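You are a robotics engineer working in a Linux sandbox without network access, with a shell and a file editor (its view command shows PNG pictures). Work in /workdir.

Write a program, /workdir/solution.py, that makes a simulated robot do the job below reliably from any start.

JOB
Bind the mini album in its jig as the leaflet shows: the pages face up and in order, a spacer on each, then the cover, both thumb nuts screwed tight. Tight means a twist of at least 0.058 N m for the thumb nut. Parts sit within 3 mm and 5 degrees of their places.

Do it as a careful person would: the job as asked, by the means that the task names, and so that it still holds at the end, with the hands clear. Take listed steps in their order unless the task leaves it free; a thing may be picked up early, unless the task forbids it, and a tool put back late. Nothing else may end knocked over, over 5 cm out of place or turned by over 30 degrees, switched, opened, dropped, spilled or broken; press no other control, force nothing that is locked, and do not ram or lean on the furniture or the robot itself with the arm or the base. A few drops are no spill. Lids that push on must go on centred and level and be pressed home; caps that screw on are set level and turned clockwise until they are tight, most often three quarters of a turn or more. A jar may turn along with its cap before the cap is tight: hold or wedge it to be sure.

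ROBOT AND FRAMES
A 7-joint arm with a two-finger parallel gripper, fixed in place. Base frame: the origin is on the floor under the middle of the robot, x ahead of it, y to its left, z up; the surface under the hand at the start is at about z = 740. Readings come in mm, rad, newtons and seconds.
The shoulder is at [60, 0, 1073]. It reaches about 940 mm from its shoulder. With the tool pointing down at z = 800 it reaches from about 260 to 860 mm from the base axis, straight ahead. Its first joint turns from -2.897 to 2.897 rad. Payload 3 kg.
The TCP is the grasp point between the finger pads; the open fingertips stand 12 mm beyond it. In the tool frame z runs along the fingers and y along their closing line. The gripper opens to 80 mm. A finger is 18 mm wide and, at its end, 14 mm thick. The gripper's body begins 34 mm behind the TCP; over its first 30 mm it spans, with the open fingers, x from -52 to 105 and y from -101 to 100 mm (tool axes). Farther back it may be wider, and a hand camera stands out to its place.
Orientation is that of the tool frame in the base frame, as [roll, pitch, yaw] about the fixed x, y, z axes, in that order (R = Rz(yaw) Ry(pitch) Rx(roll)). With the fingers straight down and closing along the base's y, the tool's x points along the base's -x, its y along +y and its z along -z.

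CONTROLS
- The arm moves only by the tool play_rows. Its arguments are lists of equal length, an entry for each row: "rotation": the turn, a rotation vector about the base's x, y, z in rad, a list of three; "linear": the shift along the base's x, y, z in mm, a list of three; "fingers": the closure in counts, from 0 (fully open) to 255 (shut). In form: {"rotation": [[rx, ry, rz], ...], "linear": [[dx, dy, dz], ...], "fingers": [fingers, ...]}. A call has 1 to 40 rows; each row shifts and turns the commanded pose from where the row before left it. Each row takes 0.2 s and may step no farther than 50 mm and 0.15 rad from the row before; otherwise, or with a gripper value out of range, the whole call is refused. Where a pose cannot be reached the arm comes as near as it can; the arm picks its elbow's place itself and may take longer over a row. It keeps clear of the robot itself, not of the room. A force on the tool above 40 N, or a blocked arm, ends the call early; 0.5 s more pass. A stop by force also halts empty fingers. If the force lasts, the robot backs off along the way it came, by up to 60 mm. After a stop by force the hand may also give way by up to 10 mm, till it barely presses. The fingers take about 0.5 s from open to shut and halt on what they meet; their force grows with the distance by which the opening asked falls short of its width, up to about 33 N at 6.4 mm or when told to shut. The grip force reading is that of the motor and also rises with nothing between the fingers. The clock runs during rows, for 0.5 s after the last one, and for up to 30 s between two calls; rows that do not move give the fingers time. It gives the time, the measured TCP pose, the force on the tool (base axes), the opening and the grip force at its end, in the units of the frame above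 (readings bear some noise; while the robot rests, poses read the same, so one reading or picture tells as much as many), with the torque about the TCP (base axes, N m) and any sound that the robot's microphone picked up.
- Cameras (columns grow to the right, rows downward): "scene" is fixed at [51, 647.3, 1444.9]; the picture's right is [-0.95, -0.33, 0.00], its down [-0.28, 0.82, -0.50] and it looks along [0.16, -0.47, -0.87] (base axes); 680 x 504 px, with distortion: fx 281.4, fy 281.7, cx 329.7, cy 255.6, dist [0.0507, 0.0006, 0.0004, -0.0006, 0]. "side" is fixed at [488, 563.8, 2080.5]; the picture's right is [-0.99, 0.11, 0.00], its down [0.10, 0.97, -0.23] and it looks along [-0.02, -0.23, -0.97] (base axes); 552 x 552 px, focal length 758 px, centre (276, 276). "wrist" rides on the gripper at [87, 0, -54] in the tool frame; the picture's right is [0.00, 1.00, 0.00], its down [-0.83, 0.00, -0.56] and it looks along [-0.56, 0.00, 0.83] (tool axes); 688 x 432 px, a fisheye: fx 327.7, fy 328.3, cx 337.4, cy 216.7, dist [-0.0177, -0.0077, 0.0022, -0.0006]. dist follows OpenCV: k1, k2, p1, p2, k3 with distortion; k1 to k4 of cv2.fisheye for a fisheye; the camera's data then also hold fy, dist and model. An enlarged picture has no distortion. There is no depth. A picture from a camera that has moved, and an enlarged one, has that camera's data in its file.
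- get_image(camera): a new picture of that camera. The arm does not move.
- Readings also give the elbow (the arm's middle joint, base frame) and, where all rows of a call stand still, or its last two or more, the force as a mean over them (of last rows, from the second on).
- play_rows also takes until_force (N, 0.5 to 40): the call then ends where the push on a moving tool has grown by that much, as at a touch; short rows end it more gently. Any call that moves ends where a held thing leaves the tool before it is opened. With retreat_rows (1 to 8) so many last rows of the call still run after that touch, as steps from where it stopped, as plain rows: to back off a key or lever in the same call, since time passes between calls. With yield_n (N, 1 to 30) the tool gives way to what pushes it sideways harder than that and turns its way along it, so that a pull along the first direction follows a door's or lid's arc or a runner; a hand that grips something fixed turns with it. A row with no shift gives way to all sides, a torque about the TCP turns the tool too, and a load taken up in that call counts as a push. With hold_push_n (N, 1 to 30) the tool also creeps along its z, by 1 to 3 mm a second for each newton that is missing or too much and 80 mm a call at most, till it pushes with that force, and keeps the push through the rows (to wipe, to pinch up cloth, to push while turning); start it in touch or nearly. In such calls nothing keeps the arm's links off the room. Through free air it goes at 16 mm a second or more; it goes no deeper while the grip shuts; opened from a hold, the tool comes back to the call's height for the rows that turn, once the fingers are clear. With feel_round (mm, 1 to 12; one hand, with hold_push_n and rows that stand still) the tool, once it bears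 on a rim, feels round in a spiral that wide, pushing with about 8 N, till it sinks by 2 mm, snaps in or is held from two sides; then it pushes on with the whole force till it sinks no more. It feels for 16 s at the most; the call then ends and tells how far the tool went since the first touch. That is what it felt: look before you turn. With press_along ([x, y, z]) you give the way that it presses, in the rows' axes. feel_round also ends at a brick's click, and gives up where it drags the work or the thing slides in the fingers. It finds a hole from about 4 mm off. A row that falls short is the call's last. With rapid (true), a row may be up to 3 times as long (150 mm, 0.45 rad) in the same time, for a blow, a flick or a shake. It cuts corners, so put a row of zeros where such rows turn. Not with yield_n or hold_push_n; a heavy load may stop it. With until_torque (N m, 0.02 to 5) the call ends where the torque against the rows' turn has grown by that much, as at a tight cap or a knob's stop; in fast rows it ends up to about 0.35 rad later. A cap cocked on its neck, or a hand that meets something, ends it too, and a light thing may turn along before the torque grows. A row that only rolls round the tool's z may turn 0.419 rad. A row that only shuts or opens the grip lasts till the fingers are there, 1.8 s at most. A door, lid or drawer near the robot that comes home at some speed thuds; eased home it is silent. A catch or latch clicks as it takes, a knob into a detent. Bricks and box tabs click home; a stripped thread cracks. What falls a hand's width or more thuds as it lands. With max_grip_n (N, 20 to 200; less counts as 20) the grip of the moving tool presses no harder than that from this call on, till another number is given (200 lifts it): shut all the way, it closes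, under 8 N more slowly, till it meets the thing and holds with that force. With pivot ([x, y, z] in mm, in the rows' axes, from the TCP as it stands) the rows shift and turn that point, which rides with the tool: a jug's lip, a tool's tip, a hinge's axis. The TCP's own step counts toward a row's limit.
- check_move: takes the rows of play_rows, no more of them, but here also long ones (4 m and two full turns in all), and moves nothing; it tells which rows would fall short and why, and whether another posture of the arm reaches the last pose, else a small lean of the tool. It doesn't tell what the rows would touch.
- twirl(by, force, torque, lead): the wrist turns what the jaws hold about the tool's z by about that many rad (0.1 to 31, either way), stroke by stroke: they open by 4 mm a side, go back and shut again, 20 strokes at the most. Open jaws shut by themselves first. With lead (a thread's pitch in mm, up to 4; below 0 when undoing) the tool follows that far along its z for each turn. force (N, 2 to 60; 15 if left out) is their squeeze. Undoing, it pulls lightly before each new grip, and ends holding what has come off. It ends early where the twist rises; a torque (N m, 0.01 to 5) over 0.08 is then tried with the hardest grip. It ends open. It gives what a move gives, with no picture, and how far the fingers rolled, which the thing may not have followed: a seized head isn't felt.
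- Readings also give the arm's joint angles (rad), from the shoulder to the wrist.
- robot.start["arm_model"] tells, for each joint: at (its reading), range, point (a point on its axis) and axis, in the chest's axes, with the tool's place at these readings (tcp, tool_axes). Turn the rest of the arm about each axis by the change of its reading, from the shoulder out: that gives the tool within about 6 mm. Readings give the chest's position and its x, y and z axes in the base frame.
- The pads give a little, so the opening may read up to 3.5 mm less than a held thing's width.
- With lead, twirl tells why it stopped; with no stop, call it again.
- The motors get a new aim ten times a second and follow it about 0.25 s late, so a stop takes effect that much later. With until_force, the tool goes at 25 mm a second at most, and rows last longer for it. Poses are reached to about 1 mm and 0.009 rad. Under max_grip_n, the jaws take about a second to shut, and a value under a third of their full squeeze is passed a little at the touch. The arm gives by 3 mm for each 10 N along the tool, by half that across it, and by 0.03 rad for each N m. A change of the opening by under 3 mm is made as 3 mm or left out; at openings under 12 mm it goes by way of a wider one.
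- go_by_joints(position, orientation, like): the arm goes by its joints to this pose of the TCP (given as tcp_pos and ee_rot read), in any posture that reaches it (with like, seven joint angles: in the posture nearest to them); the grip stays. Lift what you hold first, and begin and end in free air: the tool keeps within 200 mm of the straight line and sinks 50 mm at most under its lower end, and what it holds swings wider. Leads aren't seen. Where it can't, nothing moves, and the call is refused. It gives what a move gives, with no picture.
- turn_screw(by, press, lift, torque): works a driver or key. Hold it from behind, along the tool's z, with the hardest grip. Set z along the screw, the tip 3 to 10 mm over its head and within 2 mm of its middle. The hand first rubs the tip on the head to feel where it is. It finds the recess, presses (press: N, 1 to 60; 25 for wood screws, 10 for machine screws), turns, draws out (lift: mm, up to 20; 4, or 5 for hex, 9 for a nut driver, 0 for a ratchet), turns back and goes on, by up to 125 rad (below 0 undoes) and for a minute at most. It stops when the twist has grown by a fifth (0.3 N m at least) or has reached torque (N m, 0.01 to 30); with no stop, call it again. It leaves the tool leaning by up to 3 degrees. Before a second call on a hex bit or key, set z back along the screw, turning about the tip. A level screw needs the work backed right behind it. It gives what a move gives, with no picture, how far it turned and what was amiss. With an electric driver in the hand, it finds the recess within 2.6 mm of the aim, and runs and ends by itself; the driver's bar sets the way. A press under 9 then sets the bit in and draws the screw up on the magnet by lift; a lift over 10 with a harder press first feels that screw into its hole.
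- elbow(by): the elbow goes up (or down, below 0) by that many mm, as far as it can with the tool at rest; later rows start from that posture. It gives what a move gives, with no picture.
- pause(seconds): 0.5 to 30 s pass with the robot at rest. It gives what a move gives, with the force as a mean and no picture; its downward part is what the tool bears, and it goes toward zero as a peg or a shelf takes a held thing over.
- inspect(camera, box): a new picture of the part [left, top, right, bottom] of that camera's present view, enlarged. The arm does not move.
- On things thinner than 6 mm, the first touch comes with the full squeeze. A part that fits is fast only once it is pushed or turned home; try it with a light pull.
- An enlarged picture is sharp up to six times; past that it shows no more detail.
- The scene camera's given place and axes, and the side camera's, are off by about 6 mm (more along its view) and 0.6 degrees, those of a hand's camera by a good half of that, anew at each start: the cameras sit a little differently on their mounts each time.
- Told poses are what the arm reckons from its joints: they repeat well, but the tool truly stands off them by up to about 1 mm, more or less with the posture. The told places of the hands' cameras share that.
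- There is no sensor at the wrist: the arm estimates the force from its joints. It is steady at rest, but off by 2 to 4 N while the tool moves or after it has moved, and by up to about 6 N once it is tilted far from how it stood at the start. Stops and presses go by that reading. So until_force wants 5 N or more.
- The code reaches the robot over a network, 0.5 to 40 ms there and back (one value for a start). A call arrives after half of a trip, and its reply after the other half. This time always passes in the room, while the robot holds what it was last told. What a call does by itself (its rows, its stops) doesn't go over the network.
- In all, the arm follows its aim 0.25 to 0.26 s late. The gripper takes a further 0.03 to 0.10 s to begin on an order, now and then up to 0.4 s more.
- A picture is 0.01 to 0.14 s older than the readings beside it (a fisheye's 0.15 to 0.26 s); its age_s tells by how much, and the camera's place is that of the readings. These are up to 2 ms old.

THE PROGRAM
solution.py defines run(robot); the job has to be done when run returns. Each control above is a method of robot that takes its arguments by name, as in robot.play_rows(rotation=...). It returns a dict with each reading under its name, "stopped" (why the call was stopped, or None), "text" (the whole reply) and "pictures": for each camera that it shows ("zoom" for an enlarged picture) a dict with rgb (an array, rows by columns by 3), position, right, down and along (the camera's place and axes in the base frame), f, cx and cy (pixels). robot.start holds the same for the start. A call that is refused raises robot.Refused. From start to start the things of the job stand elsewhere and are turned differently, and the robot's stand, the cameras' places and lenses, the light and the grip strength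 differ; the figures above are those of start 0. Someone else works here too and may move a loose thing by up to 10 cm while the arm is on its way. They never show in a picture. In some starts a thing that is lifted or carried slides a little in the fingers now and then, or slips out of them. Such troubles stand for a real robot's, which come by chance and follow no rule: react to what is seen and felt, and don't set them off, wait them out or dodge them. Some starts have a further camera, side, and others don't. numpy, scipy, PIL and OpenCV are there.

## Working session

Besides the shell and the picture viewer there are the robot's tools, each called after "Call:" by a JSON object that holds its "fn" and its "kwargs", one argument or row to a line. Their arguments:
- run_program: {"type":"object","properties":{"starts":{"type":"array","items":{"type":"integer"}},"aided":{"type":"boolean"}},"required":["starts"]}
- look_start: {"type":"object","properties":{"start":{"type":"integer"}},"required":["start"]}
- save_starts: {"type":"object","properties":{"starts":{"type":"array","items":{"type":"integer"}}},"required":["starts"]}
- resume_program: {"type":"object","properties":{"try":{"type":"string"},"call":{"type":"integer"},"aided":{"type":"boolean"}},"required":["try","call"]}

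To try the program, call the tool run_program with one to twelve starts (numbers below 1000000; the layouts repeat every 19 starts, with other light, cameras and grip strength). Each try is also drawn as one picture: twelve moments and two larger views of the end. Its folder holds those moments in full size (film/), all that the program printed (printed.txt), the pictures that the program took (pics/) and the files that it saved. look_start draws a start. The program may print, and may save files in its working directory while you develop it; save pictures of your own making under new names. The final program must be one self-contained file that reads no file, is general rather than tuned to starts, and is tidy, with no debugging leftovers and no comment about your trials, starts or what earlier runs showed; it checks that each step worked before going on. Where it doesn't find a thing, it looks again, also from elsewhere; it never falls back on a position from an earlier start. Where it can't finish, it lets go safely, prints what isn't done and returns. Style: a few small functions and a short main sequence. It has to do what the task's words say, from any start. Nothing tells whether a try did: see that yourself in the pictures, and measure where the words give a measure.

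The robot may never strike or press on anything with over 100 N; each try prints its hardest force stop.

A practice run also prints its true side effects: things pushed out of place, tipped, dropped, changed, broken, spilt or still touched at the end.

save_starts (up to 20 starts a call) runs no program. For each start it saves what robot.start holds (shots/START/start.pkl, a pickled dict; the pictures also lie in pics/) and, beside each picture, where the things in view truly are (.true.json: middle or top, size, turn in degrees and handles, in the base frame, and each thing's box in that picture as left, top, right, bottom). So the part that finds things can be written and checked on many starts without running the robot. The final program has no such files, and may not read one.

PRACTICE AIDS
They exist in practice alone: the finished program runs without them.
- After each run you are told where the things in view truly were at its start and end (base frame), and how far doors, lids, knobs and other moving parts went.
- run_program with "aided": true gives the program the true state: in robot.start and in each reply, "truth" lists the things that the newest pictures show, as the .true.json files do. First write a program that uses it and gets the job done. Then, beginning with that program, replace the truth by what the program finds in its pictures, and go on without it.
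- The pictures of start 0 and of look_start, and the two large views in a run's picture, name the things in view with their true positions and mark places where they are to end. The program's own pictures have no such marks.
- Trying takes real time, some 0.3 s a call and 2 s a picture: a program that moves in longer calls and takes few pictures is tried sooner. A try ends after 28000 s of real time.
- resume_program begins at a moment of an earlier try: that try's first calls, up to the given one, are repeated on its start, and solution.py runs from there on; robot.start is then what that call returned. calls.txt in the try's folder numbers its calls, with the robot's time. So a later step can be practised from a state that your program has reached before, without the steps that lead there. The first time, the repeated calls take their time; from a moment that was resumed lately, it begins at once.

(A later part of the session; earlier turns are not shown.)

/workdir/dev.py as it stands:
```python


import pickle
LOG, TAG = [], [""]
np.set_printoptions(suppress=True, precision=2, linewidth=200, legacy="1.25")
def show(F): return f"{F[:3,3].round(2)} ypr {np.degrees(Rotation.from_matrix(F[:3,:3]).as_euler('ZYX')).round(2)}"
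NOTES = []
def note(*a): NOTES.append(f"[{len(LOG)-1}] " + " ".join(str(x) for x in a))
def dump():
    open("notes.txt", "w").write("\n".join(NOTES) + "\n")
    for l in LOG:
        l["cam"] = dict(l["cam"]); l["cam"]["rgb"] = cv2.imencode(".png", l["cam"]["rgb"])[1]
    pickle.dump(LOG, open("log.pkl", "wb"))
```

```bash
cd /workdir && python summ.py 020 && wc -l vis.py arm.py main.py dev.py && cat main.py
```

```text
== runs/020_start41 levels 46 | looks 106 | .   34.   -8.]
   [16] STOP stopped in row 8: the force on the tool changed by as much as was asked; the commanded pos [214.0, 528.3, 779.8] [-0.9, 1.7, 2.8] 57.1 64.6
   [93] nut in hand [ 0.07 -0.1  -0.38] ypr [ 0.36 -0.12  0.09] [ 1.72 -0.08 -0.34] ypr [ 0.36 -0.12  0.09] 0.5
== runs/020_start42 levels 44 | looks 93 | 93] DONE 821.2
   [62] FAR 0.66 0.89 [ 0.04 -0.04  0.35] ypr [-0.01 -0.55  1.68]
   [77] FAR 0.66 0.86 [0.16 0.01 0.7 ] ypr [ 0.03 -1.    1.14]
== runs/020_start45 levels 49 | looks 101 | 01] DONE 860.5
== runs/020_start47 levels 49 | looks 99 | 99] DONE 849.9
   [13]   posts [-0.06  0.45  1.47] 0.96
   [93] close thumb nut 0.52 [ 276.59 -560.69  750.5 ] ypr [-45.  -0.  -0.] twist -0.36 0.037
== runs/020_start48 levels 68 | looks 118 | 18] DONE 867.0
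   [20] STOP stopped in row 1: the force on the tool passed its limit at 57 N (the readings are from af [527.2, -162.7, 781.3] [0.3, 0.4, 0.4] 63.9 72.1
== runs/020_start49 levels 52 | looks 101 | 01] DONE 831.3
== runs/020_start50 levels 84 | looks 142 | .8] 79.9 808.4
   [19]   posts [-1.15  0.14  1.51] 0.64
   [20] STOP stopped in row 8: the force on the tool changed by as much as was asked; the commanded pos [453.3, 366.3, 780.4] [2.3, -1.1, 1.6] 57.1 71.6
   [21]   posts [ 1.48 -0.77 -1.04] 0.9
   [131] hold 4.33 [165.23 199.56  -8.33] ypr [179.69   0.04  -0.05] lean 0.25 0.0 0.9999999999999999 [15.7 13.3 -6.   5.5 13.1]
   [132] GRASP FAILED 0.0
   [134] STOP , approached as far as the arm can: row 20 (row 20: the arm is stretched; short by 21.0 mm [765.0, 391.8, 835.3] [1.4, -0.9, 1.7] 79.9 745.2
   [136] hold 2.47 [195.04 260.51  -8.22] ypr [179.69   0.04  -0.05] lean 0.0 0.0 1.0 [44.9 31.   4.  43.4  9.7]
   [136] STOP , approached as far as the arm can: row 22 (row 22: the arm is stretched; short by 21.0 mm [765.3, 392.1, 835.1] [1.0, 0.6, 1.0] 79.9 759.5
   [137] hold 3.43 [195.59 259.92  -8.23] ypr [-135.31    0.07   -0.01] lean 0.25 0.0 0.9999999999999999 [24.7 -5.3 17.6  8.6 14.5]
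   [137] STOP , approached as far as the arm can: row 29 (row 29: the arm is stretched; short by 28.0 mm [734.8, 348.9, 834.9] [3.2, 0.3, 0.7] 79.9 772.5
   [138] hold 4.57 [196.04 258.68  -8.23] ypr [179.69   0.04  -0.05] lean 0.0 0.0 1.0 [46.  32.   5.2 42.4 10.7]
   [138] STOP , approached as far as the arm can: row 20 (row 20: the arm is stretched; short by 20.0 mm [764.9, 390.7, 834.9] [2.2, 0.2, 1.1] 79.9 784.4
   [140] hold 6.42 [195.73 259.61  -8.25] ypr [59.69 -0.07 -0.01] lean 0.4 0.0 1.0 [19.1 -8.8 40.4  3.1 19.9]
   [140] STOP , approached as far as the arm can: row 13 (row 13: the arm is stretched; short by 21.0 mm [702.6, 327.1, 835.5] [2.0, 0.3, 1.7] 79.9 796.0
   [142] hold 4.87 [195.78 260.37  -8.24] ypr [149.69   0.01  -0.07] lean 0.0 0.0 1.0 [27.8 -5.7  3.2 34.5 -2. ]
   [142] STOP , approached as far as the arm can: row 18 (row 18: the arm is stretched; short by 17.0 mm [765.0, 393.1, 834.4] [1.9, 0.4, 0.8] 79.9 808.4
  336 vis.py
  129 arm.py
  351 main.py
   13 dev.py
  829 total


ORDER = [HEART, SPACER, STAR, SPACER, LEAF, SPACER, BUTTERFLY, SPACER, FLOWER, SPACER, COVER]
VIEWPOINTS = [(0, 0.5), (120, 0.15), (-120, 0.15), (0, -0.2), (-120, 0.5), (120, 0.5)]
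BENCH_SIDE = 348
TIGHT, TIGHT_ENOUGH = 0.11, 0.075


@dataclass
class Bench:
    """The album back's pose, points on the fixed things around it, and the height of the stack."""
    album: np.ndarray
    fixtures: np.ndarray
    height: float = 0

    def seat(self, part, bottom=None, x=0):
        """The part's pose on the posts, with its underside on the stack or `bottom` above the album back."""
        y = POST_Y if part in (SPACER, NUT) else 0
        return self.album @ pose((x, y, part.thickness + (self.height if bottom is None else bottom)))

    def obstacles(self):
        stack = grid(np.linspace(-70, 70, 20), np.linspace(-29, 29, 9), self.height).reshape(-1, 3)
        posts = grid([x + side for x in (-POST_X, POST_X) for side in (-7, 7)], (POST_Y - 7, POST_Y + 7), POST_TOP + 4)
        return np.vstack([self.fixtures, carry(self.album, stack), *carry(self.album, posts)])

    def find_posts(self, view, enough):
        """The album back has play in its jig, so its pose is renewed where a view shows enough of the posts."""
        frame, share = fit(POSTS, view, self.album, SHIFTED, NARROW)
        note("  posts", (carry(inverse(self.album) @ frame, (0, 21, 41)) - (0, 21, 41)).round(2), round(share, 2))  #D
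        if share > enough:
            self.album = frame

    def blocks(self, part, tool):
        return gaps(tool, opening_for(part), self.obstacles()).min() < 3


def overview(album, x, lean):
    """A tool pose high above the bench; with a lean of 0.5 the camera looks straight down."""
    return hand_over(album @ QUARTER_TURN, (-40, -x, 290)) @ pose(turn=(0, lean, 0))


def facing_away(frame):
    return frame if frame[:3, 1] @ frame[:3, 3] > 0 else frame @ HALF_TURN


def first_views(arm):
    """The pictures of the start, then new ones with the hand raised and turned."""
    yield from map(View, arm.robot.start["pictures"].values())
    for turn in (0, -1.3, 2.6):
        arm.move(lifted(arm.aim, 30) @ pose(turn=turn * UP))
        yield arm.look()
        yield View(arm.robot.get_image(camera="scene")["pictures"]["scene"])


def find_album(arm):
    """The album back's pose, with y toward the posts."""
    for view in first_views(arm):
        score, guess = search(BACK, view, np.array([250, 0, BACK_TOP]), 700, 4)[0]
        note("album guess", round(score, 2), show(guess))  #D
        if score > 0.6:
            arm.move(overview(facing_away(guess), *VIEWPOINTS[0]))
            view = arm.look()
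            score, guess = search(BACK, view, guess[:3, 3], 100)[0]
            frame, share = fit(BACK, view, guess)
            note("album", round(score, 2), round(share, 2), show(frame))  #D
            if score > 0.7 and share > 0.7:
                arm.white = view.white
                return facing_away(level([*frame[:2, 3], BACK_TOP], yaw_of(frame)))
    raise Unfinished("the jig with the album back was not found")


def survey(arm):
    """Finds the album, calibrates the wrist camera on it and measures what the hand must keep clear of."""
    album, views, pair = find_album(arm), [], []
    for x in (-40, 40):
        arm.move(overview(album, x, -0.2))
        pair.append(arm.look())
    for yaw, roll, pitch, height in ((1.57, 0, 0, 111), (3.1, 0, 0, 75), (1.57, 0, 0.5, 91), (0, 0.4, 0.4, 91),
                                     (0, -0.4, 0.4, 91), (0, 0, 0, 56)):
        arm.move(hand_over(album @ pose(turn=yaw * UP), (0, 0, height)) @ pose(turn=(roll, pitch, 0)))
        views.append(arm.look(ZOOM))
    arm.mount, album = calibrate(views, album)
    album, share = fit(POSTS, views[-1], album, SHIFTED, NARROW)
    note("mount", show(arm.mount), "album", show(album), round(share, 2))  #D
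    if share < 0.4:
        raise Unfinished("the posts of the album back were not found")
    for view in pair:
        view.mount = arm.mount
    side = grid(np.arange(-300, 400, 10), np.arange(-20, 260, 10), BENCH_SIDE).reshape(-1, 3)[:, (2, 0, 1)]
    jig = grid(np.linspace(-95, 95, 39), np.linspace(-46, 46, 19)).reshape(-1, 3)
    return Bench(album, np.vstack([leaflet_points(pair, album), carry(album, side), carry(album, jig)]))


def opening_for(part):
    return part.width + (4 if part is SPACER else 10)


def holds(part, frame):
    """The ways to take the part, plainest first: its pose, and the tool's pose in its frame."""
    if part is NUT:
        return [(frame @ pose(turn=yaw * UP), hand_over(pose(6.5 * UP)) @ pose(turn=(0, lean, 0)))
                for lean in (0, -0.25, 0.25, -0.4, 0.4) for yaw in np.radians(np.arange(0, 360, 15))]
    return [(frame, hand_over(turn, (x, 0, FINGERTIP - 3.5))) for x in (0, -14, 14) for turn in (np.eye(4), HALF_TURN)]


def drawback(bench, part, frame, hold, others, failed):
    """What speaks against a hold: little room, a lean or an offset, the wrist's limit, an earlier failure."""
    tool = frame @ hold
    crowding = np.exp(-gaps(tool, opening_for(part), np.vstack([bench.obstacles(), others])) / 6).sum()
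    awkward = 2.5 * tilt_of(hold) + abs(hold[0, 3]) / 30 + 0.2 * (hold[1, 1] < 0) + 0.02 * abs(wrist_twist(tool) + 1)
    tried = sum(np.linalg.norm((tool - other)[:3, 3]) < 10 and abs(tool - other)[:3, :3].max() < 0.3 for other in failed)
    return crowding + awkward + 3 * (tried + bench.blocks(part, tool)) + 5 * (abs(wrist_twist(tool)) > 2.7)


def sightings(view, bench, part):
    """The poses of loose parts of this kind that the view shows, and how well each is seen."""
    centre = np.array([*carry(bench.album, (0, -20, 0))[:2], (TABLE if part is NUT else REST_TOP) + part.thickness])
    fixed = bench.obstacles()
    fixed = view.project(fixed[fixed[:, 2] > centre[2]])
    for score, guess in search(part, view, centre, 440, count=7 if part in (SPACER, NUT) else 2):
        if part is SPACER and guess[:3, 1] @ bench.album[:3, 1] < 0:
            guess = guess @ HALF_TURN
        frame, share = fit(part, view, guess, STANDING if part is NUT else LYING)
        clear = np.linalg.norm(view.project(frame[:3, 3]) - fixed, axis=1).min() > 7
        note("  seen", round(score, 2), round(share, 2), clear, carry(inverse(bench.album), frame[:3, 3]).round())  #D
        if clear and score > 0.4 and share > 0.4 and (part is not SPACER or has_holes(view, frame)):
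            yield frame, share


def grasp(arm, bench, part, frame, hold):
    """Looks at the part from close by and takes it; gives its pose in the tool frame, or None."""
    if not arm.travel(frame @ hold @ pose((8, 0, -62)), bench.album):
        return None
    frame, share = fit(part, arm.look(ZOOM), frame, STANDING if part is NUT else LOOSE, WIDE)
    note("close", part.name, round(share, 2), show(frame), "twist", round(wrist_twist(arm.aim), 2), arm.reading["joint angles"][6])  #D
    if share < (0.3 if part is NUT else 0.55):
        return None
    grip = frame @ hold
    arm.open(opening_for(part))
    arm.move(backed(grip, 30), grip, step=3, until_force=8)
    note("at grip", (arm.tool - grip)[:3, 3].round(1), arm.reading["force"])  #D
    if np.linalg.norm((arm.tool - grip)[:3, 3]) < 2.7 and abs(arm.shut(200 if part in (SPACER, NUT) else 20) - part.width) < 3.5:
        return inverse(arm.tool) @ frame
    note("GRASP FAILED", arm.reading["width"])  #D
    arm.open(opening_for(part))
    arm.move(backed(grip, 62), step=12)
    arm.open()
    return None


def slide_clear(arm, bench, frame):
    """Draws a spacer that leaves no room for a finger away from the jig, with the shut fingertips on its face."""
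    away = np.sign(frame[:3, 1] @ (frame - bench.album)[:3, 3])
    first, last = (hand_over(frame, (0, away * y, 0)) for y in (4, 29))
    first[2, 3] = last[2, 3] = REST_TOP + SPACER.thickness + FINGERTIP - 2.5
    arm.travel(lifted(first, 40), bench.album)
    arm.open(0)
    arm.move(lifted(first, 8), first, last, lifted(last, 8), step=3, rest=0)
    note("slid", arm.reading["force"])  #D
    arm.move(lifted(last, 60))
    arm.open()


def fetch(arm, bench, part):
    """Finds and takes a loose part of this kind; gives its pose in the tool frame."""
    failed = []
    for viewpoint in 2 * VIEWPOINTS:
        arm.travel(overview(bench.album, *viewpoint), bench.album)
        view, options = arm.look(), []
        for place, share in sightings(view, bench, part):
            others = clutter(view, part, place)
            options += [(drawback(bench, part, *option, others, failed) - 4 * share, *option) for option in holds(part, place)]
        cost, frame, hold = min(options, key=lambda option: option[0], default=(np.inf, None, None))
        if cost > 12:
            continue
        note("hold", round(cost, 2), show(inverse(bench.album) @ frame), "lean", round(tilt_of(hold), 2), hold[0, 3], hold[1, 1], gaps(frame @ hold, opening_for(part), bench.obstacles()).round(1))  #D
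        if part is SPACER and bench.blocks(part, frame @ hold):
            slide_clear(arm, bench, frame)
        elif (held := grasp(arm, bench, part, frame, hold)) is not None:
            return held
        failed.append(frame @ hold)
    raise Unfinished(f"no {part.name} could be found and taken")


def in_hand(arm, part, held, view):
    """The part's pose in the tool frame as the view shows it; a big slide needs clear evidence."""
    if arm.reading["width"] < part.width - 4:
        raise Slipped
    slack = STANDING if part is NUT else LOOSE
    (near, near_share), (far, far_share) = (fit(part, view, arm.tool @ held, slack, reaches) for reaches in (NARROW, WIDE))
    arm.seen = (far, far_share) if far_share > near_share + 0.1 else (near, near_share)  #D
    if far_share > near_share + 0.1: note("FAR", round(near_share, 2), round(far_share, 2), show(inverse(near) @ far))  #D
    return inverse(arm.tool) @ (far if far_share > near_share + 0.1 else near)


def put_down(arm, bench, part, place, held):
    arm.travel(lifted(place, 10) @ inverse(held), bench.album)
    arm.move(lifted(place, -1) @ inverse(held), step=1.5, until_force=6)


def hole_places(part, frame):
    return carry(frame, [(x, 0 if part is SPACER else POST_Y, 0) for x in (-POST_X, POST_X)])


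def spiral(count):
    """Sideways offsets that spread out evenly from nothing."""
    return pose(0.45 * np.sqrt(count) * np.array([np.cos(2.4 * count), np.sin(2.4 * count), 0]))


def thread_on(arm, bench, part, held):
    """Lowers the part over the posts in stages, going back one where it catches; False if it had to be put back."""
    origin = arm.tool @ held
    levels = [POST_TOP + 3, POST_TOP - 3.5, THREAD_FOOT + 2, max(THREAD_FOOT - 3.5, bench.height - 1)]
    arm.travel(lifted(bench.seat(part, levels[0]), 3) @ inverse(held), bench.album)
    stage, misses = 0, [0] * len(levels)
    while stage < len(levels) and sum(misses) < 14:
        target = bench.seat(part, levels[stage]) @ spiral(misses[1] if stage < 2 else 0)
        arm.move(target @ inverse(held), step=3)
        view = arm.look(ZOOM)
        held = in_hand(arm, part, held, view)
        error = hole_places(part, arm.tool @ held) - hole_places(part, target)
        if stage == 2 and part is not STAR:
            bench.find_posts(view, 0.5)
        note("  level", levels[stage], "err", (error @ bench.album[:3, :3]).round(2).tolist(), "q", round(arm.seen[1], 2), "off", (hole_places(part, inverse(bench.album) @ arm.tool @ held)[:, :2] - [(-45, 21), (45, 21)]).round(2).tolist(), "F", arm.reading["force"][2], "held", held[:3, 3].round(1), arm.reading["width"])  #D
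        if error[:, 2].max() < 1.9 if stage else abs(error).max() < 1.3:
            stage += 1
        else:
            misses[stage] += 1
            stage = max(stage - 1, 0)
    if stage == 0:
        put_down(arm, bench, part, origin, held)
    elif stage == len(levels):
        floor = max(PIN_TOP, bench.height + 4 * (part is SPACER))
        bottom = max(bench.height, floor + 1 + FINGERTIP - held[2, 3] - part.thickness)
        arm.move(bench.seat(part, min(bottom, levels[-1])) @ inverse(held), step=3, until_force=8)
    return stage > 0


def look_on_posts(arm, bench, part, x=0):
    """The part's most likely pose on the posts, how well it is seen there, and whether that is down on the stack."""
    arm.travel(hand_over(bench.album @ QUARTER_TURN, (0, -x, 111)), bench.album)
    arm.open()
    view = arm.look(ZOOM)
    if part is not NUT:
        bench.find_posts(view, 0.75)
    seat = bench.seat(part, x=x)
    model, slack = TOPS.get(part.name, (part, STACKED))
    fits = [fit(model, view, lifted(seat, rise), slack) for rise in np.arange(0, POST_TOP - bench.height, 5)]
    frame, share = max(fits, key=lambda result: result[1])
    note("PLACED", part.name, show(inverse(seat) @ frame), [round(q, 2) for f, q in fits], arm.reading["clock"])  #D
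    return frame, share, abs(frame[2, 3] - seat[2, 3]) < 2.5 and tilt_of(frame) < 0.08


def add_layer(arm, bench, part):
    """Threads the part on; where it stays hanging on the posts, it is taken again there."""
    hanging = None
    TAG[0] = f"{part.name} {bench.height}"  #D
    for _ in range(6):
        threaded = False
        with suppress(Slipped):
            held = fetch(arm, bench, part) if hanging is None else grasp(arm, bench, part, *holds(part, hanging)[0])
            threaded = held is None or thread_on(arm, bench, part, held)
        arm.open(part.width + 6)
        frame, share, seated = look_on_posts(arm, bench, part)
        hanging = frame if share > (0.3 if threaded else 0.6) else None
        if hanging is not None and seated:
            bench.height += part.thickness
            return
    raise Unfinished(f"the {part.name} is not down on the posts")


def bring_nut(arm, bench, tip):
    """Brings a nut over the post's tip; one that is askew in the fingers is set on the cover and taken again."""
    upright, known = inverse(holds(NUT, tip)[0][1]), None
    for _ in range(4):
        held = None if known is None else grasp(arm, bench, NUT, *holds(NUT, known)[0])
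        held = fetch(arm, bench, NUT) if held is None else held
        arm.travel(lifted(tip, 6) @ inverse(held), bench.album)
        seen = in_hand(arm, NUT, held, arm.look(ZOOM))
        note("nut in hand", show(inverse(upright) @ held), show(inverse(upright) @ seen), round(arm.seen[1], 2))  #D
        if tilt_of(held) < 0.1 and np.linalg.norm((seen - held)[:3, 3]) < 2:
            break
        known = bench.album @ pose((0, -8, bench.height + NUT.thickness))
        put_down(arm, bench, NUT, known, seen)
        arm.open(opening_for(NUT))
        arm.move(lifted(arm.aim, 30), step=12)
        arm.open()
    else:
        raise Unfinished("a thumb nut could not be taken straight")
    return held


def set_on_tip(arm, bench, tip, held):
    """Lowers the nut at one spot after another until it sinks over the post's tip."""
    for count in range(20):
        grip = lifted(tip @ spiral(count), -3.5) @ inverse(held)
        arm.move(lifted(grip, 6), step=3, rest=1)
        arm.move(grip, step=1.5)
        note("on tip", ((arm.tool - grip)[:3, 3] @ tip[:3, :3]).round(1), arm.reading["force"], spiral(count)[:2, 3].round(1))  #D
        if (arm.tool - grip)[2, 3] < 1.5:
            return
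    put_down(arm, bench, NUT, bench.album @ pose((0, -8, bench.height + NUT.thickness)), held)
    raise Unfinished("a thumb nut does not go on its post")


def screw_down(arm):
    """Turns the nut until two tries in a row end at the torque."""
    arm.shut(200)
    stops = 0
    for torque in 5 * [TIGHT] + 2 * [TIGHT_ENOUGH]:
        stops = stops + 1 if arm.twirl(2 if stops else 20, torque) else 0
        if stops == 2:
            return True
    return False


def add_nut(arm, bench, x):
    TAG[0] = f"nut {x}"  #D
    tight, standing = False, None
    for _ in range(5):
        with suppress(Slipped):
            if standing is None:
                tip = bench.seat(NUT, POST_TOP, x)
                set_on_tip(arm, bench, tip, bring_nut(arm, bench, tip))
            else:
                grip = standing @ holds(NUT, standing)[0][1]
                arm.travel(lifted(grip, 20), bench.album)
                arm.open(opening_for(NUT))
                arm.move(grip, step=3)
            tight = screw_down(arm)
        arm.open(opening_for(NUT))
        frame, share, seated = look_on_posts(arm, bench, NUT, x)
        standing = frame if share > 0.4 else None
        if tight and seated and share > 0.4:
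            return
    raise Unfinished("a thumb nut is not screwed down tight")


def run(robot):
    arm = Arm(robot)
    try:
        bench = survey(arm)
        for part in ORDER:
            add_layer(arm, bench, part)
        for x in (-POST_X, POST_X):
            add_nut(arm, bench, x)
        note("DONE", arm.reading["clock"])  #D
    except Unfinished as trouble:
        print("Not done:", trouble)
    finally:  #D
        dump()  #D
```

```bash
cd /workdir && cat vis.py arm.py dev.py build.sh
```

```text
from collections import namedtuple
from contextlib import suppress
from dataclasses import dataclass
from functools import partial
from itertools import chain

import cv2
import numpy as np
from scipy.ndimage import gaussian_filter1d
from scipy.optimize import least_squares
from scipy.spatial.transform import Rotation

UP = np.array([0.0, 0.0, 1.0])
TABLE, REST_TOP, BACK_TOP = 740, 752, 759
POST_X, POST_Y, POST_TOP, THREAD_FOOT, PIN_TOP, PITCH = 45, 21, 41, 32, 7, 0.8


def pose(position=(0, 0, 0), turn=(0, 0, 0)):
    """A 4 x 4 pose from a position and a rotation vector."""
    matrix = np.eye(4)
    matrix[:3, :3] = Rotation.from_rotvec(turn).as_matrix()
    matrix[:3, 3] = position
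    return matrix


def level(position, yaw):
    return pose(position, yaw * UP)


def nudged(frame, change):
    return frame @ pose(change[:3], change[3:])


def lifted(frame, by):
    return pose(by * UP) @ frame


def carry(frame, points):
    return np.asarray(points, float) @ frame[:3, :3].T + frame[:3, 3]


def yaw_of(frame):
    return np.arctan2(frame[1, 0], frame[0, 0])


def tilt_of(frame):
    return np.arccos(min(1.0, abs(frame[2, 2])))


inverse = np.linalg.inv


def grid(xs, ys, z=0.0):
    return np.dstack(np.broadcast_arrays(*np.meshgrid(xs, ys), z))


def box_edge(left, right, low, high, step=2.0, corner=4.0):
    """Points along a rectangle's straight sides: rows of x, y and the outward normal."""
    xs, ys = np.arange(left + corner, right - corner, step), np.arange(low + corner, high - corner, step / 2)
    xs, ys = xs + (left + right - xs[0] - xs[-1]) / 2, ys + (low + high - ys[0] - ys[-1]) / 2
    return [np.array([(x, low, 0, -1) for x in xs]), np.array([(x, high, 0, 1) for x in xs]),
            np.array([(left, y, -1, 0) for y in ys]), np.array([(right, y, 1, 0) for y in ys])]


def ring_edge(x, y, radius, count=24):
    angles = np.arange(count) * 2 * np.pi / count
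    normals = np.c_[np.cos(angles), np.sin(angles)]
    return [np.c_[(x, y) + radius * normals, normals]]


def inward(edges):
    return [edge * (1, 1, -1, -1) for edge in edges]


def flat_outline(edges, wall, eye):
    """Rows of x, y, z and the outward normal. Where a wall faces the eye, its colour ends at its foot."""
    return [np.insert(edge, 2, -wall * (((eye[:2] - edge[:, :2]) * edge[:, 2:]).sum(1) > 0), 1) for edge in edges]


def posts_outline(eye):
    """The flanks and tapered ends of the posts' threads, in the album back's frame."""
    steps, outline = np.linspace(-3, 3, 49), []
    for x in (-POST_X, POST_X):
        angles = np.arctan2(POST_Y - eye[1], x - eye[0]) + np.clip(steps, -1, 1) * np.pi / 2
        normals = np.c_[np.cos(angles), np.sin(angles)]
        points = np.c_[(x, POST_Y) + 2.5 * normals, POST_TOP - 1.2 - 3 * np.maximum(abs(steps) - 1, 0)]
        hidden = (((eye - points) * np.insert(normals, 2, 1 / 1.7, 1)).sum(1) < 0) & (abs(steps) < 1)
        outline.append(np.c_[points + hidden[:, None] * np.insert(-normals, 2, 1.7, 1), normals])
    return outline


def nut_outline(wall, eye):
    """The foot of the nut's wall on the near side and its chamfered top on the far side."""
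    (ring,) = flat_outline(ring_edge(0, 0, 9, 48), wall, eye)
    slope = np.insert(ring[:, 3:], 2, 1, 1)
    hidden = ((eye - ring[:, :3]) * slope).sum(1) < 0
    ring[hidden, :3] += slope[hidden] * (-1.5, -1.5, 1.5)
    return [ring]


Part = namedtuple("Part", "name colour length width thickness outline cards")


def board(name, colour, thickness, cards=(), width=58, wall=0):
    """A flat part. Its frame lies in the middle of its top face, with y toward the holes."""
    edges = box_edge(-70, 70, -width / 2, width / 2)
    for card in cards:
        edges += inward(box_edge(*card))
    if cards:
        edges += inward(ring_edge(-POST_X, POST_Y, 3.4) + ring_edge(POST_X, POST_Y, 3.4))
    return Part(name, colour, 140, width, thickness, partial(flat_outline, edges, wall), cards)


CARDS = [(-63, -23, -23.2, 8), (23, 63.2, -23.2, 8)]
BRASS = (0.19, -0.70)
HEART = board("heart page", (0.71, 0.07), 2, CARDS)
STAR = board("star page", (0.14, -0.76), 2, CARDS)
LEAF = board("leaf page", (-0.36, -0.25), 2, CARDS)
BUTTERFLY = board("butterfly page", (-0.40, 0.39), 2, CARDS)
FLOWER = board("flower page", (0.30, 0.19), 2, CARDS)
COVER = board("album cover", (0.27, 0.45), 3, [(-40, 40.5, -22.4, 5)])
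BACK = board("album back", (0.28, 0.46), 3)
SPACER = board("spacer strip", (0.12, -0.21), 4, width=16, wall=4)
NUT = Part("thumb nut", BRASS, 18, 18, 10.5, partial(nut_outline, 10.5), ())
POSTS = Part("posts", BRASS, 0, 0, 0, posts_outline, ())


class View:
    """A picture with its camera model. `mount` corrects the camera's told place."""

    def __init__(self, camera, mount=np.eye(4), white=None):
        self.camera, self.mount = camera, mount
        self.told = pose(camera["position"])
        self.told[:3, :3] = np.column_stack([camera["right"], camera["down"], camera["along"]])
        self.rgb = cv2.GaussianBlur(camera["rgb"].astype(np.float32), (0, 0), 0.7) + 8
        pixels = self.rgb[::4, ::4].reshape(-1, 3)
        pale = pixels[(pixels.min(1) > 0.65 * pixels.max(1)) & (pixels.max(1) < 258)]
        self.white = np.median(pale[pale.sum(1) >= np.percentile(pale.sum(1), 60)], 0) if white is None else white

    @property
    def frame(self):
        return self.told @ self.mount

    def project(self, points):
        camera = self.camera
        x, y, z = np.moveaxis(carry(inverse(self.frame), points), -1, 0)
        k = camera.get("dist", np.zeros(5))
        if camera.get("model") == "fisheye":
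            radius = np.hypot(x, y) + 1e-9
            angle = np.minimum(np.arctan2(radius, z), 1.5)
            scale = angle * np.polyval([*k[3::-1], 1], angle ** 2) / radius
            u, v = x * scale, y * scale
        else:
            u, v = np.clip(np.array([x, y]) / np.maximum(z, 1), -2, 2)
            r2 = u * u + v * v
            scale = np.polyval([k[4], k[1], k[0], 1], r2) + 2 * k[2] * v + 2 * k[3] * u
            u, v = u * scale + k[3] * r2, v * scale + k[2] * r2
        return np.stack([camera["cx"] + camera["f"] * u, camera["cy"] + camera.get("fy", camera["f"]) * v], -1) - 0.5

    def sample(self, pixels):
        """White-balanced colours at a 2-D array of pixel positions; white outside the picture."""
        colours = cv2.remap(self.rgb, pixels.astype(np.float32), None, cv2.INTER_LINEAR, borderValue=self.white.tolist())
        return (colours / self.white).astype(np.float32)

    def plan(self, centre, reach, step):
        """The level plane through `centre` as seen from above: its points and their colours."""
        ticks = np.arange(-reach, reach + step, step)
        points = centre + grid(ticks, ticks)
        return points, self.sample(self.project(points))


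def chroma(colours):
    """log R/G + i log B/G, which is near zero on the bare table."""
    logs = np.log(colours)
    return logs[..., 0] - logs[..., 1] + 1j * (logs[..., 2] - logs[..., 1])


def likeness(colours, colour):
    """How much each colour has this hue and saturation, from 0 to 1."""
    ratio = chroma(colours) / complex(*colour)
    strength = np.clip((abs(ratio) - 0.35) / 0.35, 0, 1) * np.clip((2.0 - abs(ratio)) / 0.5, 0, 1)
    return (strength * np.exp(-(np.angle(ratio) / 0.3) ** 4)).astype(np.float32)


def match_edges(part, view, frame, reach):
    """Looks across each edge of the part, `reach` mm to both sides, for where its colour ends."""
    edges = part.outline(carry(inverse(frame), view.frame[:3, 3]))
    points, normals = np.vstack(edges)[:, :3], np.insert(np.vstack(edges)[:, 3:], 2, 0, 1)
    pixels = view.project(carry(frame, points))
    along = view.project(carry(frame, points + 0.1 * np.cross(UP, normals))) - pixels
    outward = view.project(carry(frame, points + 0.1 * normals)) - pixels
    across = along[:, ::-1] * (1, -1) / (np.linalg.norm(along, axis=1, keepdims=True) + 1e-9)
    per_mm = 10 * (across * outward).sum(1)
    across *= np.sign(per_mm)[:, None]
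    span = np.maximum(reach * abs(per_mm), 2.0)
    offsets = np.arange(-np.ceil(span.max()) - 3, np.ceil(span.max()) + 3.1, 0.5)
    colours = view.sample(pixels[:, None] + offsets[:, None] * across[:, None])
    for strip in np.split(colours, np.cumsum([len(edge) for edge in edges[:-1]])):
        strip[:] = gaussian_filter1d(strip, 0.7, axis=0)
    like = likeness(colours, part.colour)
    ending = np.clip(np.roll(like, 4, 1) - np.roll(like, -4, 1), 0, 1) * (abs(offsets) <= span[:, None])
    glint = 0.9 * (part.colour == BRASS) * colours.mean(2, keepdims=True)
    score = ending * np.linalg.norm(np.gradient(colours - glint, axis=1), axis=2)
    best = np.clip(score.argmax(1), 1, len(offsets) - 2)
    rows = np.arange(len(best))
    before, peak, after = (score[rows, best + k] for k in (-1, 0, 1))
    shift = offsets[best] + 0.25 * (after - before) / np.maximum(2 * peak - before - after, 1e-9)
    pixels += shift[:, None] * across
    inside = ((pixels > 4) & (pixels < np.array(view.rgb.shape[1::-1]) - 5)).all(1)
    found = inside & (ending[rows, best] > 0.35) & (before > 0) & (after > 0)
    weights = np.concatenate([np.full(len(edge), 1 / len(edge) / len(edges)) for edge in edges])
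    return points[found], pixels[found], across[found], weights[found]


def misfit(view, frame, matches, limit=1e3):
    """How many pixels each matched edge lies off the model; errors beyond `limit` count little more."""
    points, pixels, across, _ = matches
    return limit * np.arctan(((view.project(carry(frame, points)) - pixels) * across).sum(1) / limit)


LYING = np.array([3, 3, 3, 0.002, 0.002, 0.1])
LOOSE = np.array([3, 3, 3, 0.05, 0.05, 0.1])
SHIFTED = np.array([1, 1, 1, 1e-5, 1e-5, 0.02])
STANDING = np.array([3, 3, 0.3, 1e-5, 1e-5, 0.02])
# On the stack a spacer's wall is in shade and a nut's wall mirrors the cover, so their top faces are matched.
STACKED = np.array([1, 1, 3, 0.05, 0.01, 0.005])
TOPS = {SPACER.name: (SPACER._replace(outline=lambda eye: SPACER.outline(eye)[1:]), STACKED * (1, 1, 1, 0.01, 1, 1)),
        NUT.name: (NUT._replace(outline=partial(nut_outline, 0)), STACKED * (1, 0.02, 1, 0.01, 0.1, 1))}
NARROW, WIDE = (2, 1.2, 0.8, 0.5), (8, 4, 2.5, 1.5, 0.8, 0.5)


def fit(part, view, guess, slack=LYING, reaches=(4, 2.5, 1.5, 0.8, 0.5)):
    """The part's pose that best explains the view, and the share of its edges that are seen there."""
    change = np.zeros(6)
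    for reach in reaches:
        matches = match_edges(part, view, nudged(guess, change), reach)
        change = least_squares(lambda c: np.r_[misfit(view, nudged(guess, c), matches, 1.5 * reach), c / slack],
                               change, x_scale=[1, 1, 1, 0.01, 0.01, 0.01], max_nfev=15).x
    frame = nudged(guess, change)
    return frame, matches[3] @ (abs(misfit(view, frame, matches)) < 1.2)


def match_album(view, guess):
    """The edges of the album back and of its posts."""
    back = fit(BACK, view, guess, reaches=(10, 6, 4, 2, 1))[0]
    posts = fit(POSTS, view, back, reaches=(3, 2, 1))[0]
    return [np.concatenate(pair) for pair in zip(match_edges(BACK, view, back, 0.5), match_edges(POSTS, view, posts, 0.5))]


def calibrate(views, album):
    """The wrist camera's mounting error and the album back's pose, from several views of the back."""
    matches = [match_album(view, album) for view in views]

    def errors(x):
        for view in views:
            view.mount = pose(x[:3], x[3:6])
        misfits = [misfit(view, nudged(album, x[6:]), edges, 3) for view, edges in zip(views, matches)]
        return np.concatenate([*misfits, x[8:11] / (0.05, 0.0004, 0.0004)])

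    best = least_squares(errors, np.zeros(12), x_scale=[1, 1, 1, 0.01, 0.01, 0.01] * 2).x
    return pose(best[:3], best[3:6]), nudged(album, best[6:])


def beyond(part, x, y):
    """How far these points of the part's frame lie outside its outline."""
    return np.hypot(x, y) - 9 if part is NUT else np.maximum(abs(x) - part.length / 2, abs(y) - part.width / 2)


def stencil(part, yaw, step):
    """A filter that gives 1 where the part's colour fills the part's shape and nothing around it."""
    ticks = np.arange(-1, 1.001, 1 / np.ceil((np.hypot(part.length, part.width) / 2 + 8) / step))
    ticks = ticks * (len(ticks) // 2) * step
    spot = (ticks[None] + 1j * ticks[:, None]) * np.exp(-1j * yaw)
    x, y = spot.real, spot.imag
    outside = beyond(part, x, y)
    for left, right, low, high in part.cards:
        outside[(x > left) & (x < right) & (y > low) & (y < high)] = 3
    own, other = outside < 0, (outside > 1) & (outside < 7)
    return (own / own.sum() - other / other.sum()).astype(np.float32)


def search(part, view, centre, reach, step=2.0, count=1):
    """The best places for the part, lying level at the height of `centre`: (score, pose), best first."""
    points, colours = view.plan(centre, reach, step)
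    like = likeness(colours, part.colour)
    yaws = [0.0] if part is NUT else np.radians(np.arange(0, 360 if part.cards else 180, 4))
    scores = np.array([cv2.filter2D(like, -1, stencil(part, yaw, step), borderType=cv2.BORDER_CONSTANT) for yaw in yaws])
    best, found = scores.max(0), []
    for _ in range(count):
        row, column = np.unravel_index(best.argmax(), best.shape)
        place = level(points[row, column], yaws[scores[:, row, column].argmax()])
        found.append((best[row, column], place))
        x, y, _ = np.moveaxis(carry(inverse(place), points), -1, 0)
        best[(abs(x) < part.length * 0.7) & (abs(y) < part.width * 0.7)] = -1
    return found


def has_holes(view, frame):
    """Tells a spacer from a rail of the same wood."""
    spots = view.sample(view.project(carry(frame, grid((-9, 0, 9), [0], -1) + [[(-POST_X, 0, 0)], [(POST_X, 0, 0)]])))
    return np.linalg.norm(np.log(spots[:, ::2] / spots[:, 1:2]), axis=2).min() > 0.3


def clutter(view, part, frame):
    """Points on the table round the part; where it is not bare, at the height of a page on its rest."""
    points, colours = view.plan(lifted(frame, -part.thickness / 2)[:3, 3], 130, 3)
    x, y, _ = np.moveaxis(carry(inverse(frame), points), -1, 0)
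    points[..., 2] = np.where((abs(chroma(colours)) > 0.15) & (beyond(part, x, y) > 7), BACK_TOP, TABLE)
    return points.reshape(-1, 3)


def leaflet_points(views, album):
    """Points on and behind the leaning leaflet, from its parallax between two views side by side."""
    ground = grid(np.arange(-800, 800, 2), np.arange(60, 760, 2))
    greys = [np.uint8(np.clip(160 * view.sample(view.project(carry(album, ground))).mean(2), 0, 255)) for view in views]
    matcher = cv2.StereoBM_create(64, 11)
    matcher.setTextureThreshold(900)
    matcher.setUniquenessRatio(25)
    matcher.setSpeckleWindowSize(150)
    matcher.setSpeckleRange(8)
    shift = matcher.compute(*greys) / 8
    eye, other = (carry(inverse(album), view.frame[:3, 3]) for view in views)
    cloud = (ground + (eye - ground) * (shift / (shift + np.linalg.norm(eye - other)))[..., None])[shift > 5][::10]
    if len(cloud) < 300:
        return np.zeros((0, 3))

    def sheet(x):
        return pose((0, x[0], 0), x[1] * UP) @ pose(turn=(x[2], 0, 0))

    best = least_squares(lambda x: carry(inverse(sheet(x)), cloud)[:, 2], (np.median(cloud[:, 1]), 0, np.pi / 2),
                         loss="cauchy", f_scale=5, x_scale=(100, 1, 1)).x
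    along, _, off = carry(inverse(sheet(best)), cloud).T
    left, right = np.percentile(along[abs(off) < 6], (1, 99))
    note("leaflet", best.round(2), round(left), round(right))  #D
    layers = [grid(np.linspace(left - 5, right + 5, 50), np.arange(-20, 300, 8), depth) for depth in range(3, -120, -28)]
    return carry(album @ sheet(best), layers).reshape(-1, 3)


CROSSING = 835
FINGERTIP = 12
ZOOM = [184, 70, 494, 420]
HALF_TURN = pose(turn=np.pi * UP)
QUARTER_TURN = pose(turn=np.pi / 2 * UP)


class Slipped(Exception):
    """The held thing is no longer in the fingers."""


class Unfinished(Exception):
    """The job cannot be taken further."""


def hand_over(frame, offset=(0, 0, 0)):
    """The tool pose with the fingers pointing at the face of `frame` and closing along its y."""
    return frame @ pose(offset, (0, np.pi, 0))


def backed(tool, by):
    return tool @ pose(-by * UP)


def wrap(angle):
    return (angle + np.pi) % (2 * np.pi) - np.pi


def wrist_twist(tool):
    """About how far the last joint stands from the middle of its range at this tool pose."""
    return wrap(yaw_of(tool) + np.pi - np.arctan2(tool[1, 3], tool[0, 3] - 60) - np.pi / 4)


def gaps(tool, opening, obstacles):
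    """How far the fingers, the hand, its bracket, its camera and the wrist each stay from the points."""
    x, y, z = carry(inverse(tool), obstacles).T
    boxes = [(-9, 9, opening / 2, opening / 2 + 14, FINGERTIP), (-21, 21, -102, 102, -37), (-52, 0, -16, 16, -48),
             (0, 110, -25, 25, -51), (-45, 45, -45, 45, -120)]
    return np.array([np.max([back - x, x - front, inner - abs(y), abs(y) - outer, z - end], 0).min()
                     for back, front, inner, outer, end in boxes])


def path(start, end, step, twist):
    """Poses along a straight line, turning the short way unless the wrist's `twist` leaves no room for it."""
    shift = end[:3, 3] - start[:3, 3]
    spin = wrap(yaw_of(end) - yaw_of(start))
    twist += spin + wrap(wrist_twist(end) - wrist_twist(start) - spin)
    spin += wrap(twist) - twist
    lean = Rotation.from_matrix((pose(turn=spin * UP) @ start)[:3, :3].T @ end[:3, :3]).as_rotvec()
    count = int(np.ceil(max(np.linalg.norm(shift) / step, (abs(spin) + np.linalg.norm(lean)) / 0.14) - 0.01))
    poses = []
    for part in np.linspace(0, 1, count + 1)[1:]:
        poses.append(pose(turn=part * spin * UP) @ start @ pose(turn=part * lean))
        poses[-1][:3, 3] = start[:3, 3] + part * shift
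    return poses


class Arm:
    """Keeps track of the commanded pose, the fingers and the wrist camera's corrections."""

    def __init__(self, robot):
        self.robot, self.reading = robot, robot.start
        self.aim, self.fingers, self.mount, self.white = self.tool, 0, np.eye(4), None

    @property
    def tool(self):
        return pose(self.reading["tcp_pos"], Rotation.from_euler("xyz", self.reading["ee_rot"]).as_rotvec())

    def play(self, poses, **options):
        """One row for each pose; False if the call ended early. What is rounded off a row goes into the next."""
        for first in range(0, len(poses), 40):
            shifts, turns = [], []
            for target in poses[first:first + 40]:
                shifts.append(np.round(target[:3, 3] - self.aim[:3, 3], 1))
                turns.append(np.round(Rotation.from_matrix(target[:3, :3] @ self.aim[:3, :3].T).as_rotvec(), 3))
                position = self.aim[:3, 3] + shifts[-1]
                self.aim = pose(turn=turns[-1]) @ self.aim
                self.aim[:3, 3] = position
            self.reading = self.robot.play_rows(rotation=np.array(turns).tolist(), linear=np.array(shifts).tolist(),
                                                fingers=[self.fingers] * len(turns), **options)
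            if self.reading["stopped"] or "out of reach" in self.reading["text"]:
                note("STOP", (self.reading["stopped"] or self.reading["text"].split("out of reach")[1])[:90], self.reading["tcp_pos"], self.reading["force"], self.reading["width"], self.reading["clock"])  #D
                self.aim = self.tool
                if "left the tool" in self.reading["text"]:
                    raise Slipped
                return False
        return True

    def move(self, *targets, step=35, rest=3, **options):
        """Goes through the targets. Coming to rest in free air, it draws its record of the aim toward the reading."""
        poses, twist = [], -self.reading["joint angles"][6] - np.pi / 4
        for start, end in zip((self.aim, *targets), targets):
            poses += path(start, end, step, twist)
        arrived = self.play(poses + [targets[-1]] * rest, **options)
        error = inverse(self.aim) @ self.tool
        if rest and np.linalg.norm(error[:3, 3]) < 1.2:
            self.aim = self.aim @ pose(0.3 * error[:3, 3], 0.3 * Rotation.from_matrix(error[:3, :3]).as_rotvec())
        return arrived

    def travel(self, target, album):
        """Up over the posts, across in front of the leaflet, and down."""
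        ends = [lifted(end, max(0, CROSSING - end[2, 3])) for end in (self.aim, target)]
        fronts = [pose(min(0, 30 - (inverse(album) @ end)[1, 3]) * album[:3, 1]) @ end for end in ends]
        return self.move(ends[0], step=12, rest=0) and self.move(*fronts, ends[1], target)

    def open(self, width=80):
        self.fingers = int(round(255 * (1 - min(width, 80) / 80)))
        self.play([self.aim] * 2)

    def shut(self, force=20):
        self.fingers = 255
        self.play([self.aim] * 2, max_grip_n=force)
        return self.reading["width"]

    def twirl(self, by, torque):
        """Screws what stands between the jaws; True if the twist rose to the torque."""
        self.reading = self.robot.twirl(by=by, lead=PITCH, torque=torque)
        self.aim, self.fingers = self.tool, int(255 * (1 - self.reading["width"] / 80))
        note("twirl", torque, self.reading["stopped"], self.reading.get("fingers rolled"), self.reading["tcp_pos"], self.reading["force"], self.reading["width"], self.reading["joint angles"][6], "CRACK" * ("crack" in self.reading["text"]))  #D
        if "hold nothing" in self.reading["text"]:
            raise Slipped
        return "rose to the torque" in self.reading["text"]

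    def look(self, box=None):
        reply = self.robot.inspect(camera="wrist", box=box) if box else self.robot.get_image(camera="wrist")
        LOG.append(dict(cam=reply["pictures"]["zoom" if box else "wrist"], tool=self.tool, aim=self.aim.copy(), mount=self.mount, white=self.white, tag=TAG[0]))  #D
        return View(reply["pictures"]["zoom" if box else "wrist"], self.mount, self.white)


import pickle
LOG, TAG = [], [""]
np.set_printoptions(suppress=True, precision=2, linewidth=200, legacy="1.25")
def show(F): return f"{F[:3,3].round(2)} ypr {np.degrees(Rotation.from_matrix(F[:3,:3]).as_euler('ZYX')).round(2)}"
NOTES = []
def note(*a): NOTES.append(f"[{len(LOG)-1}] " + " ".join(str(x) for x in a))
def dump():
    open("notes.txt", "w").write("\n".join(NOTES) + "\n")
    for l in LOG:
        l["cam"] = dict(l["cam"]); l["cam"]["rgb"] = cv2.imencode(".png", l["cam"]["rgb"])[1]
    pickle.dump(LOG, open("log.pkl", "wb"))
#!/bin/sh
cd /workdir
if [ "$1" = final ]; then cat vis.py arm.py main.py | grep -v '#D$' > solution.py; else cat vis.py dev.py arm.py ${1:-main.py} > solution.py; fi
python -m py_compile solution.py
```

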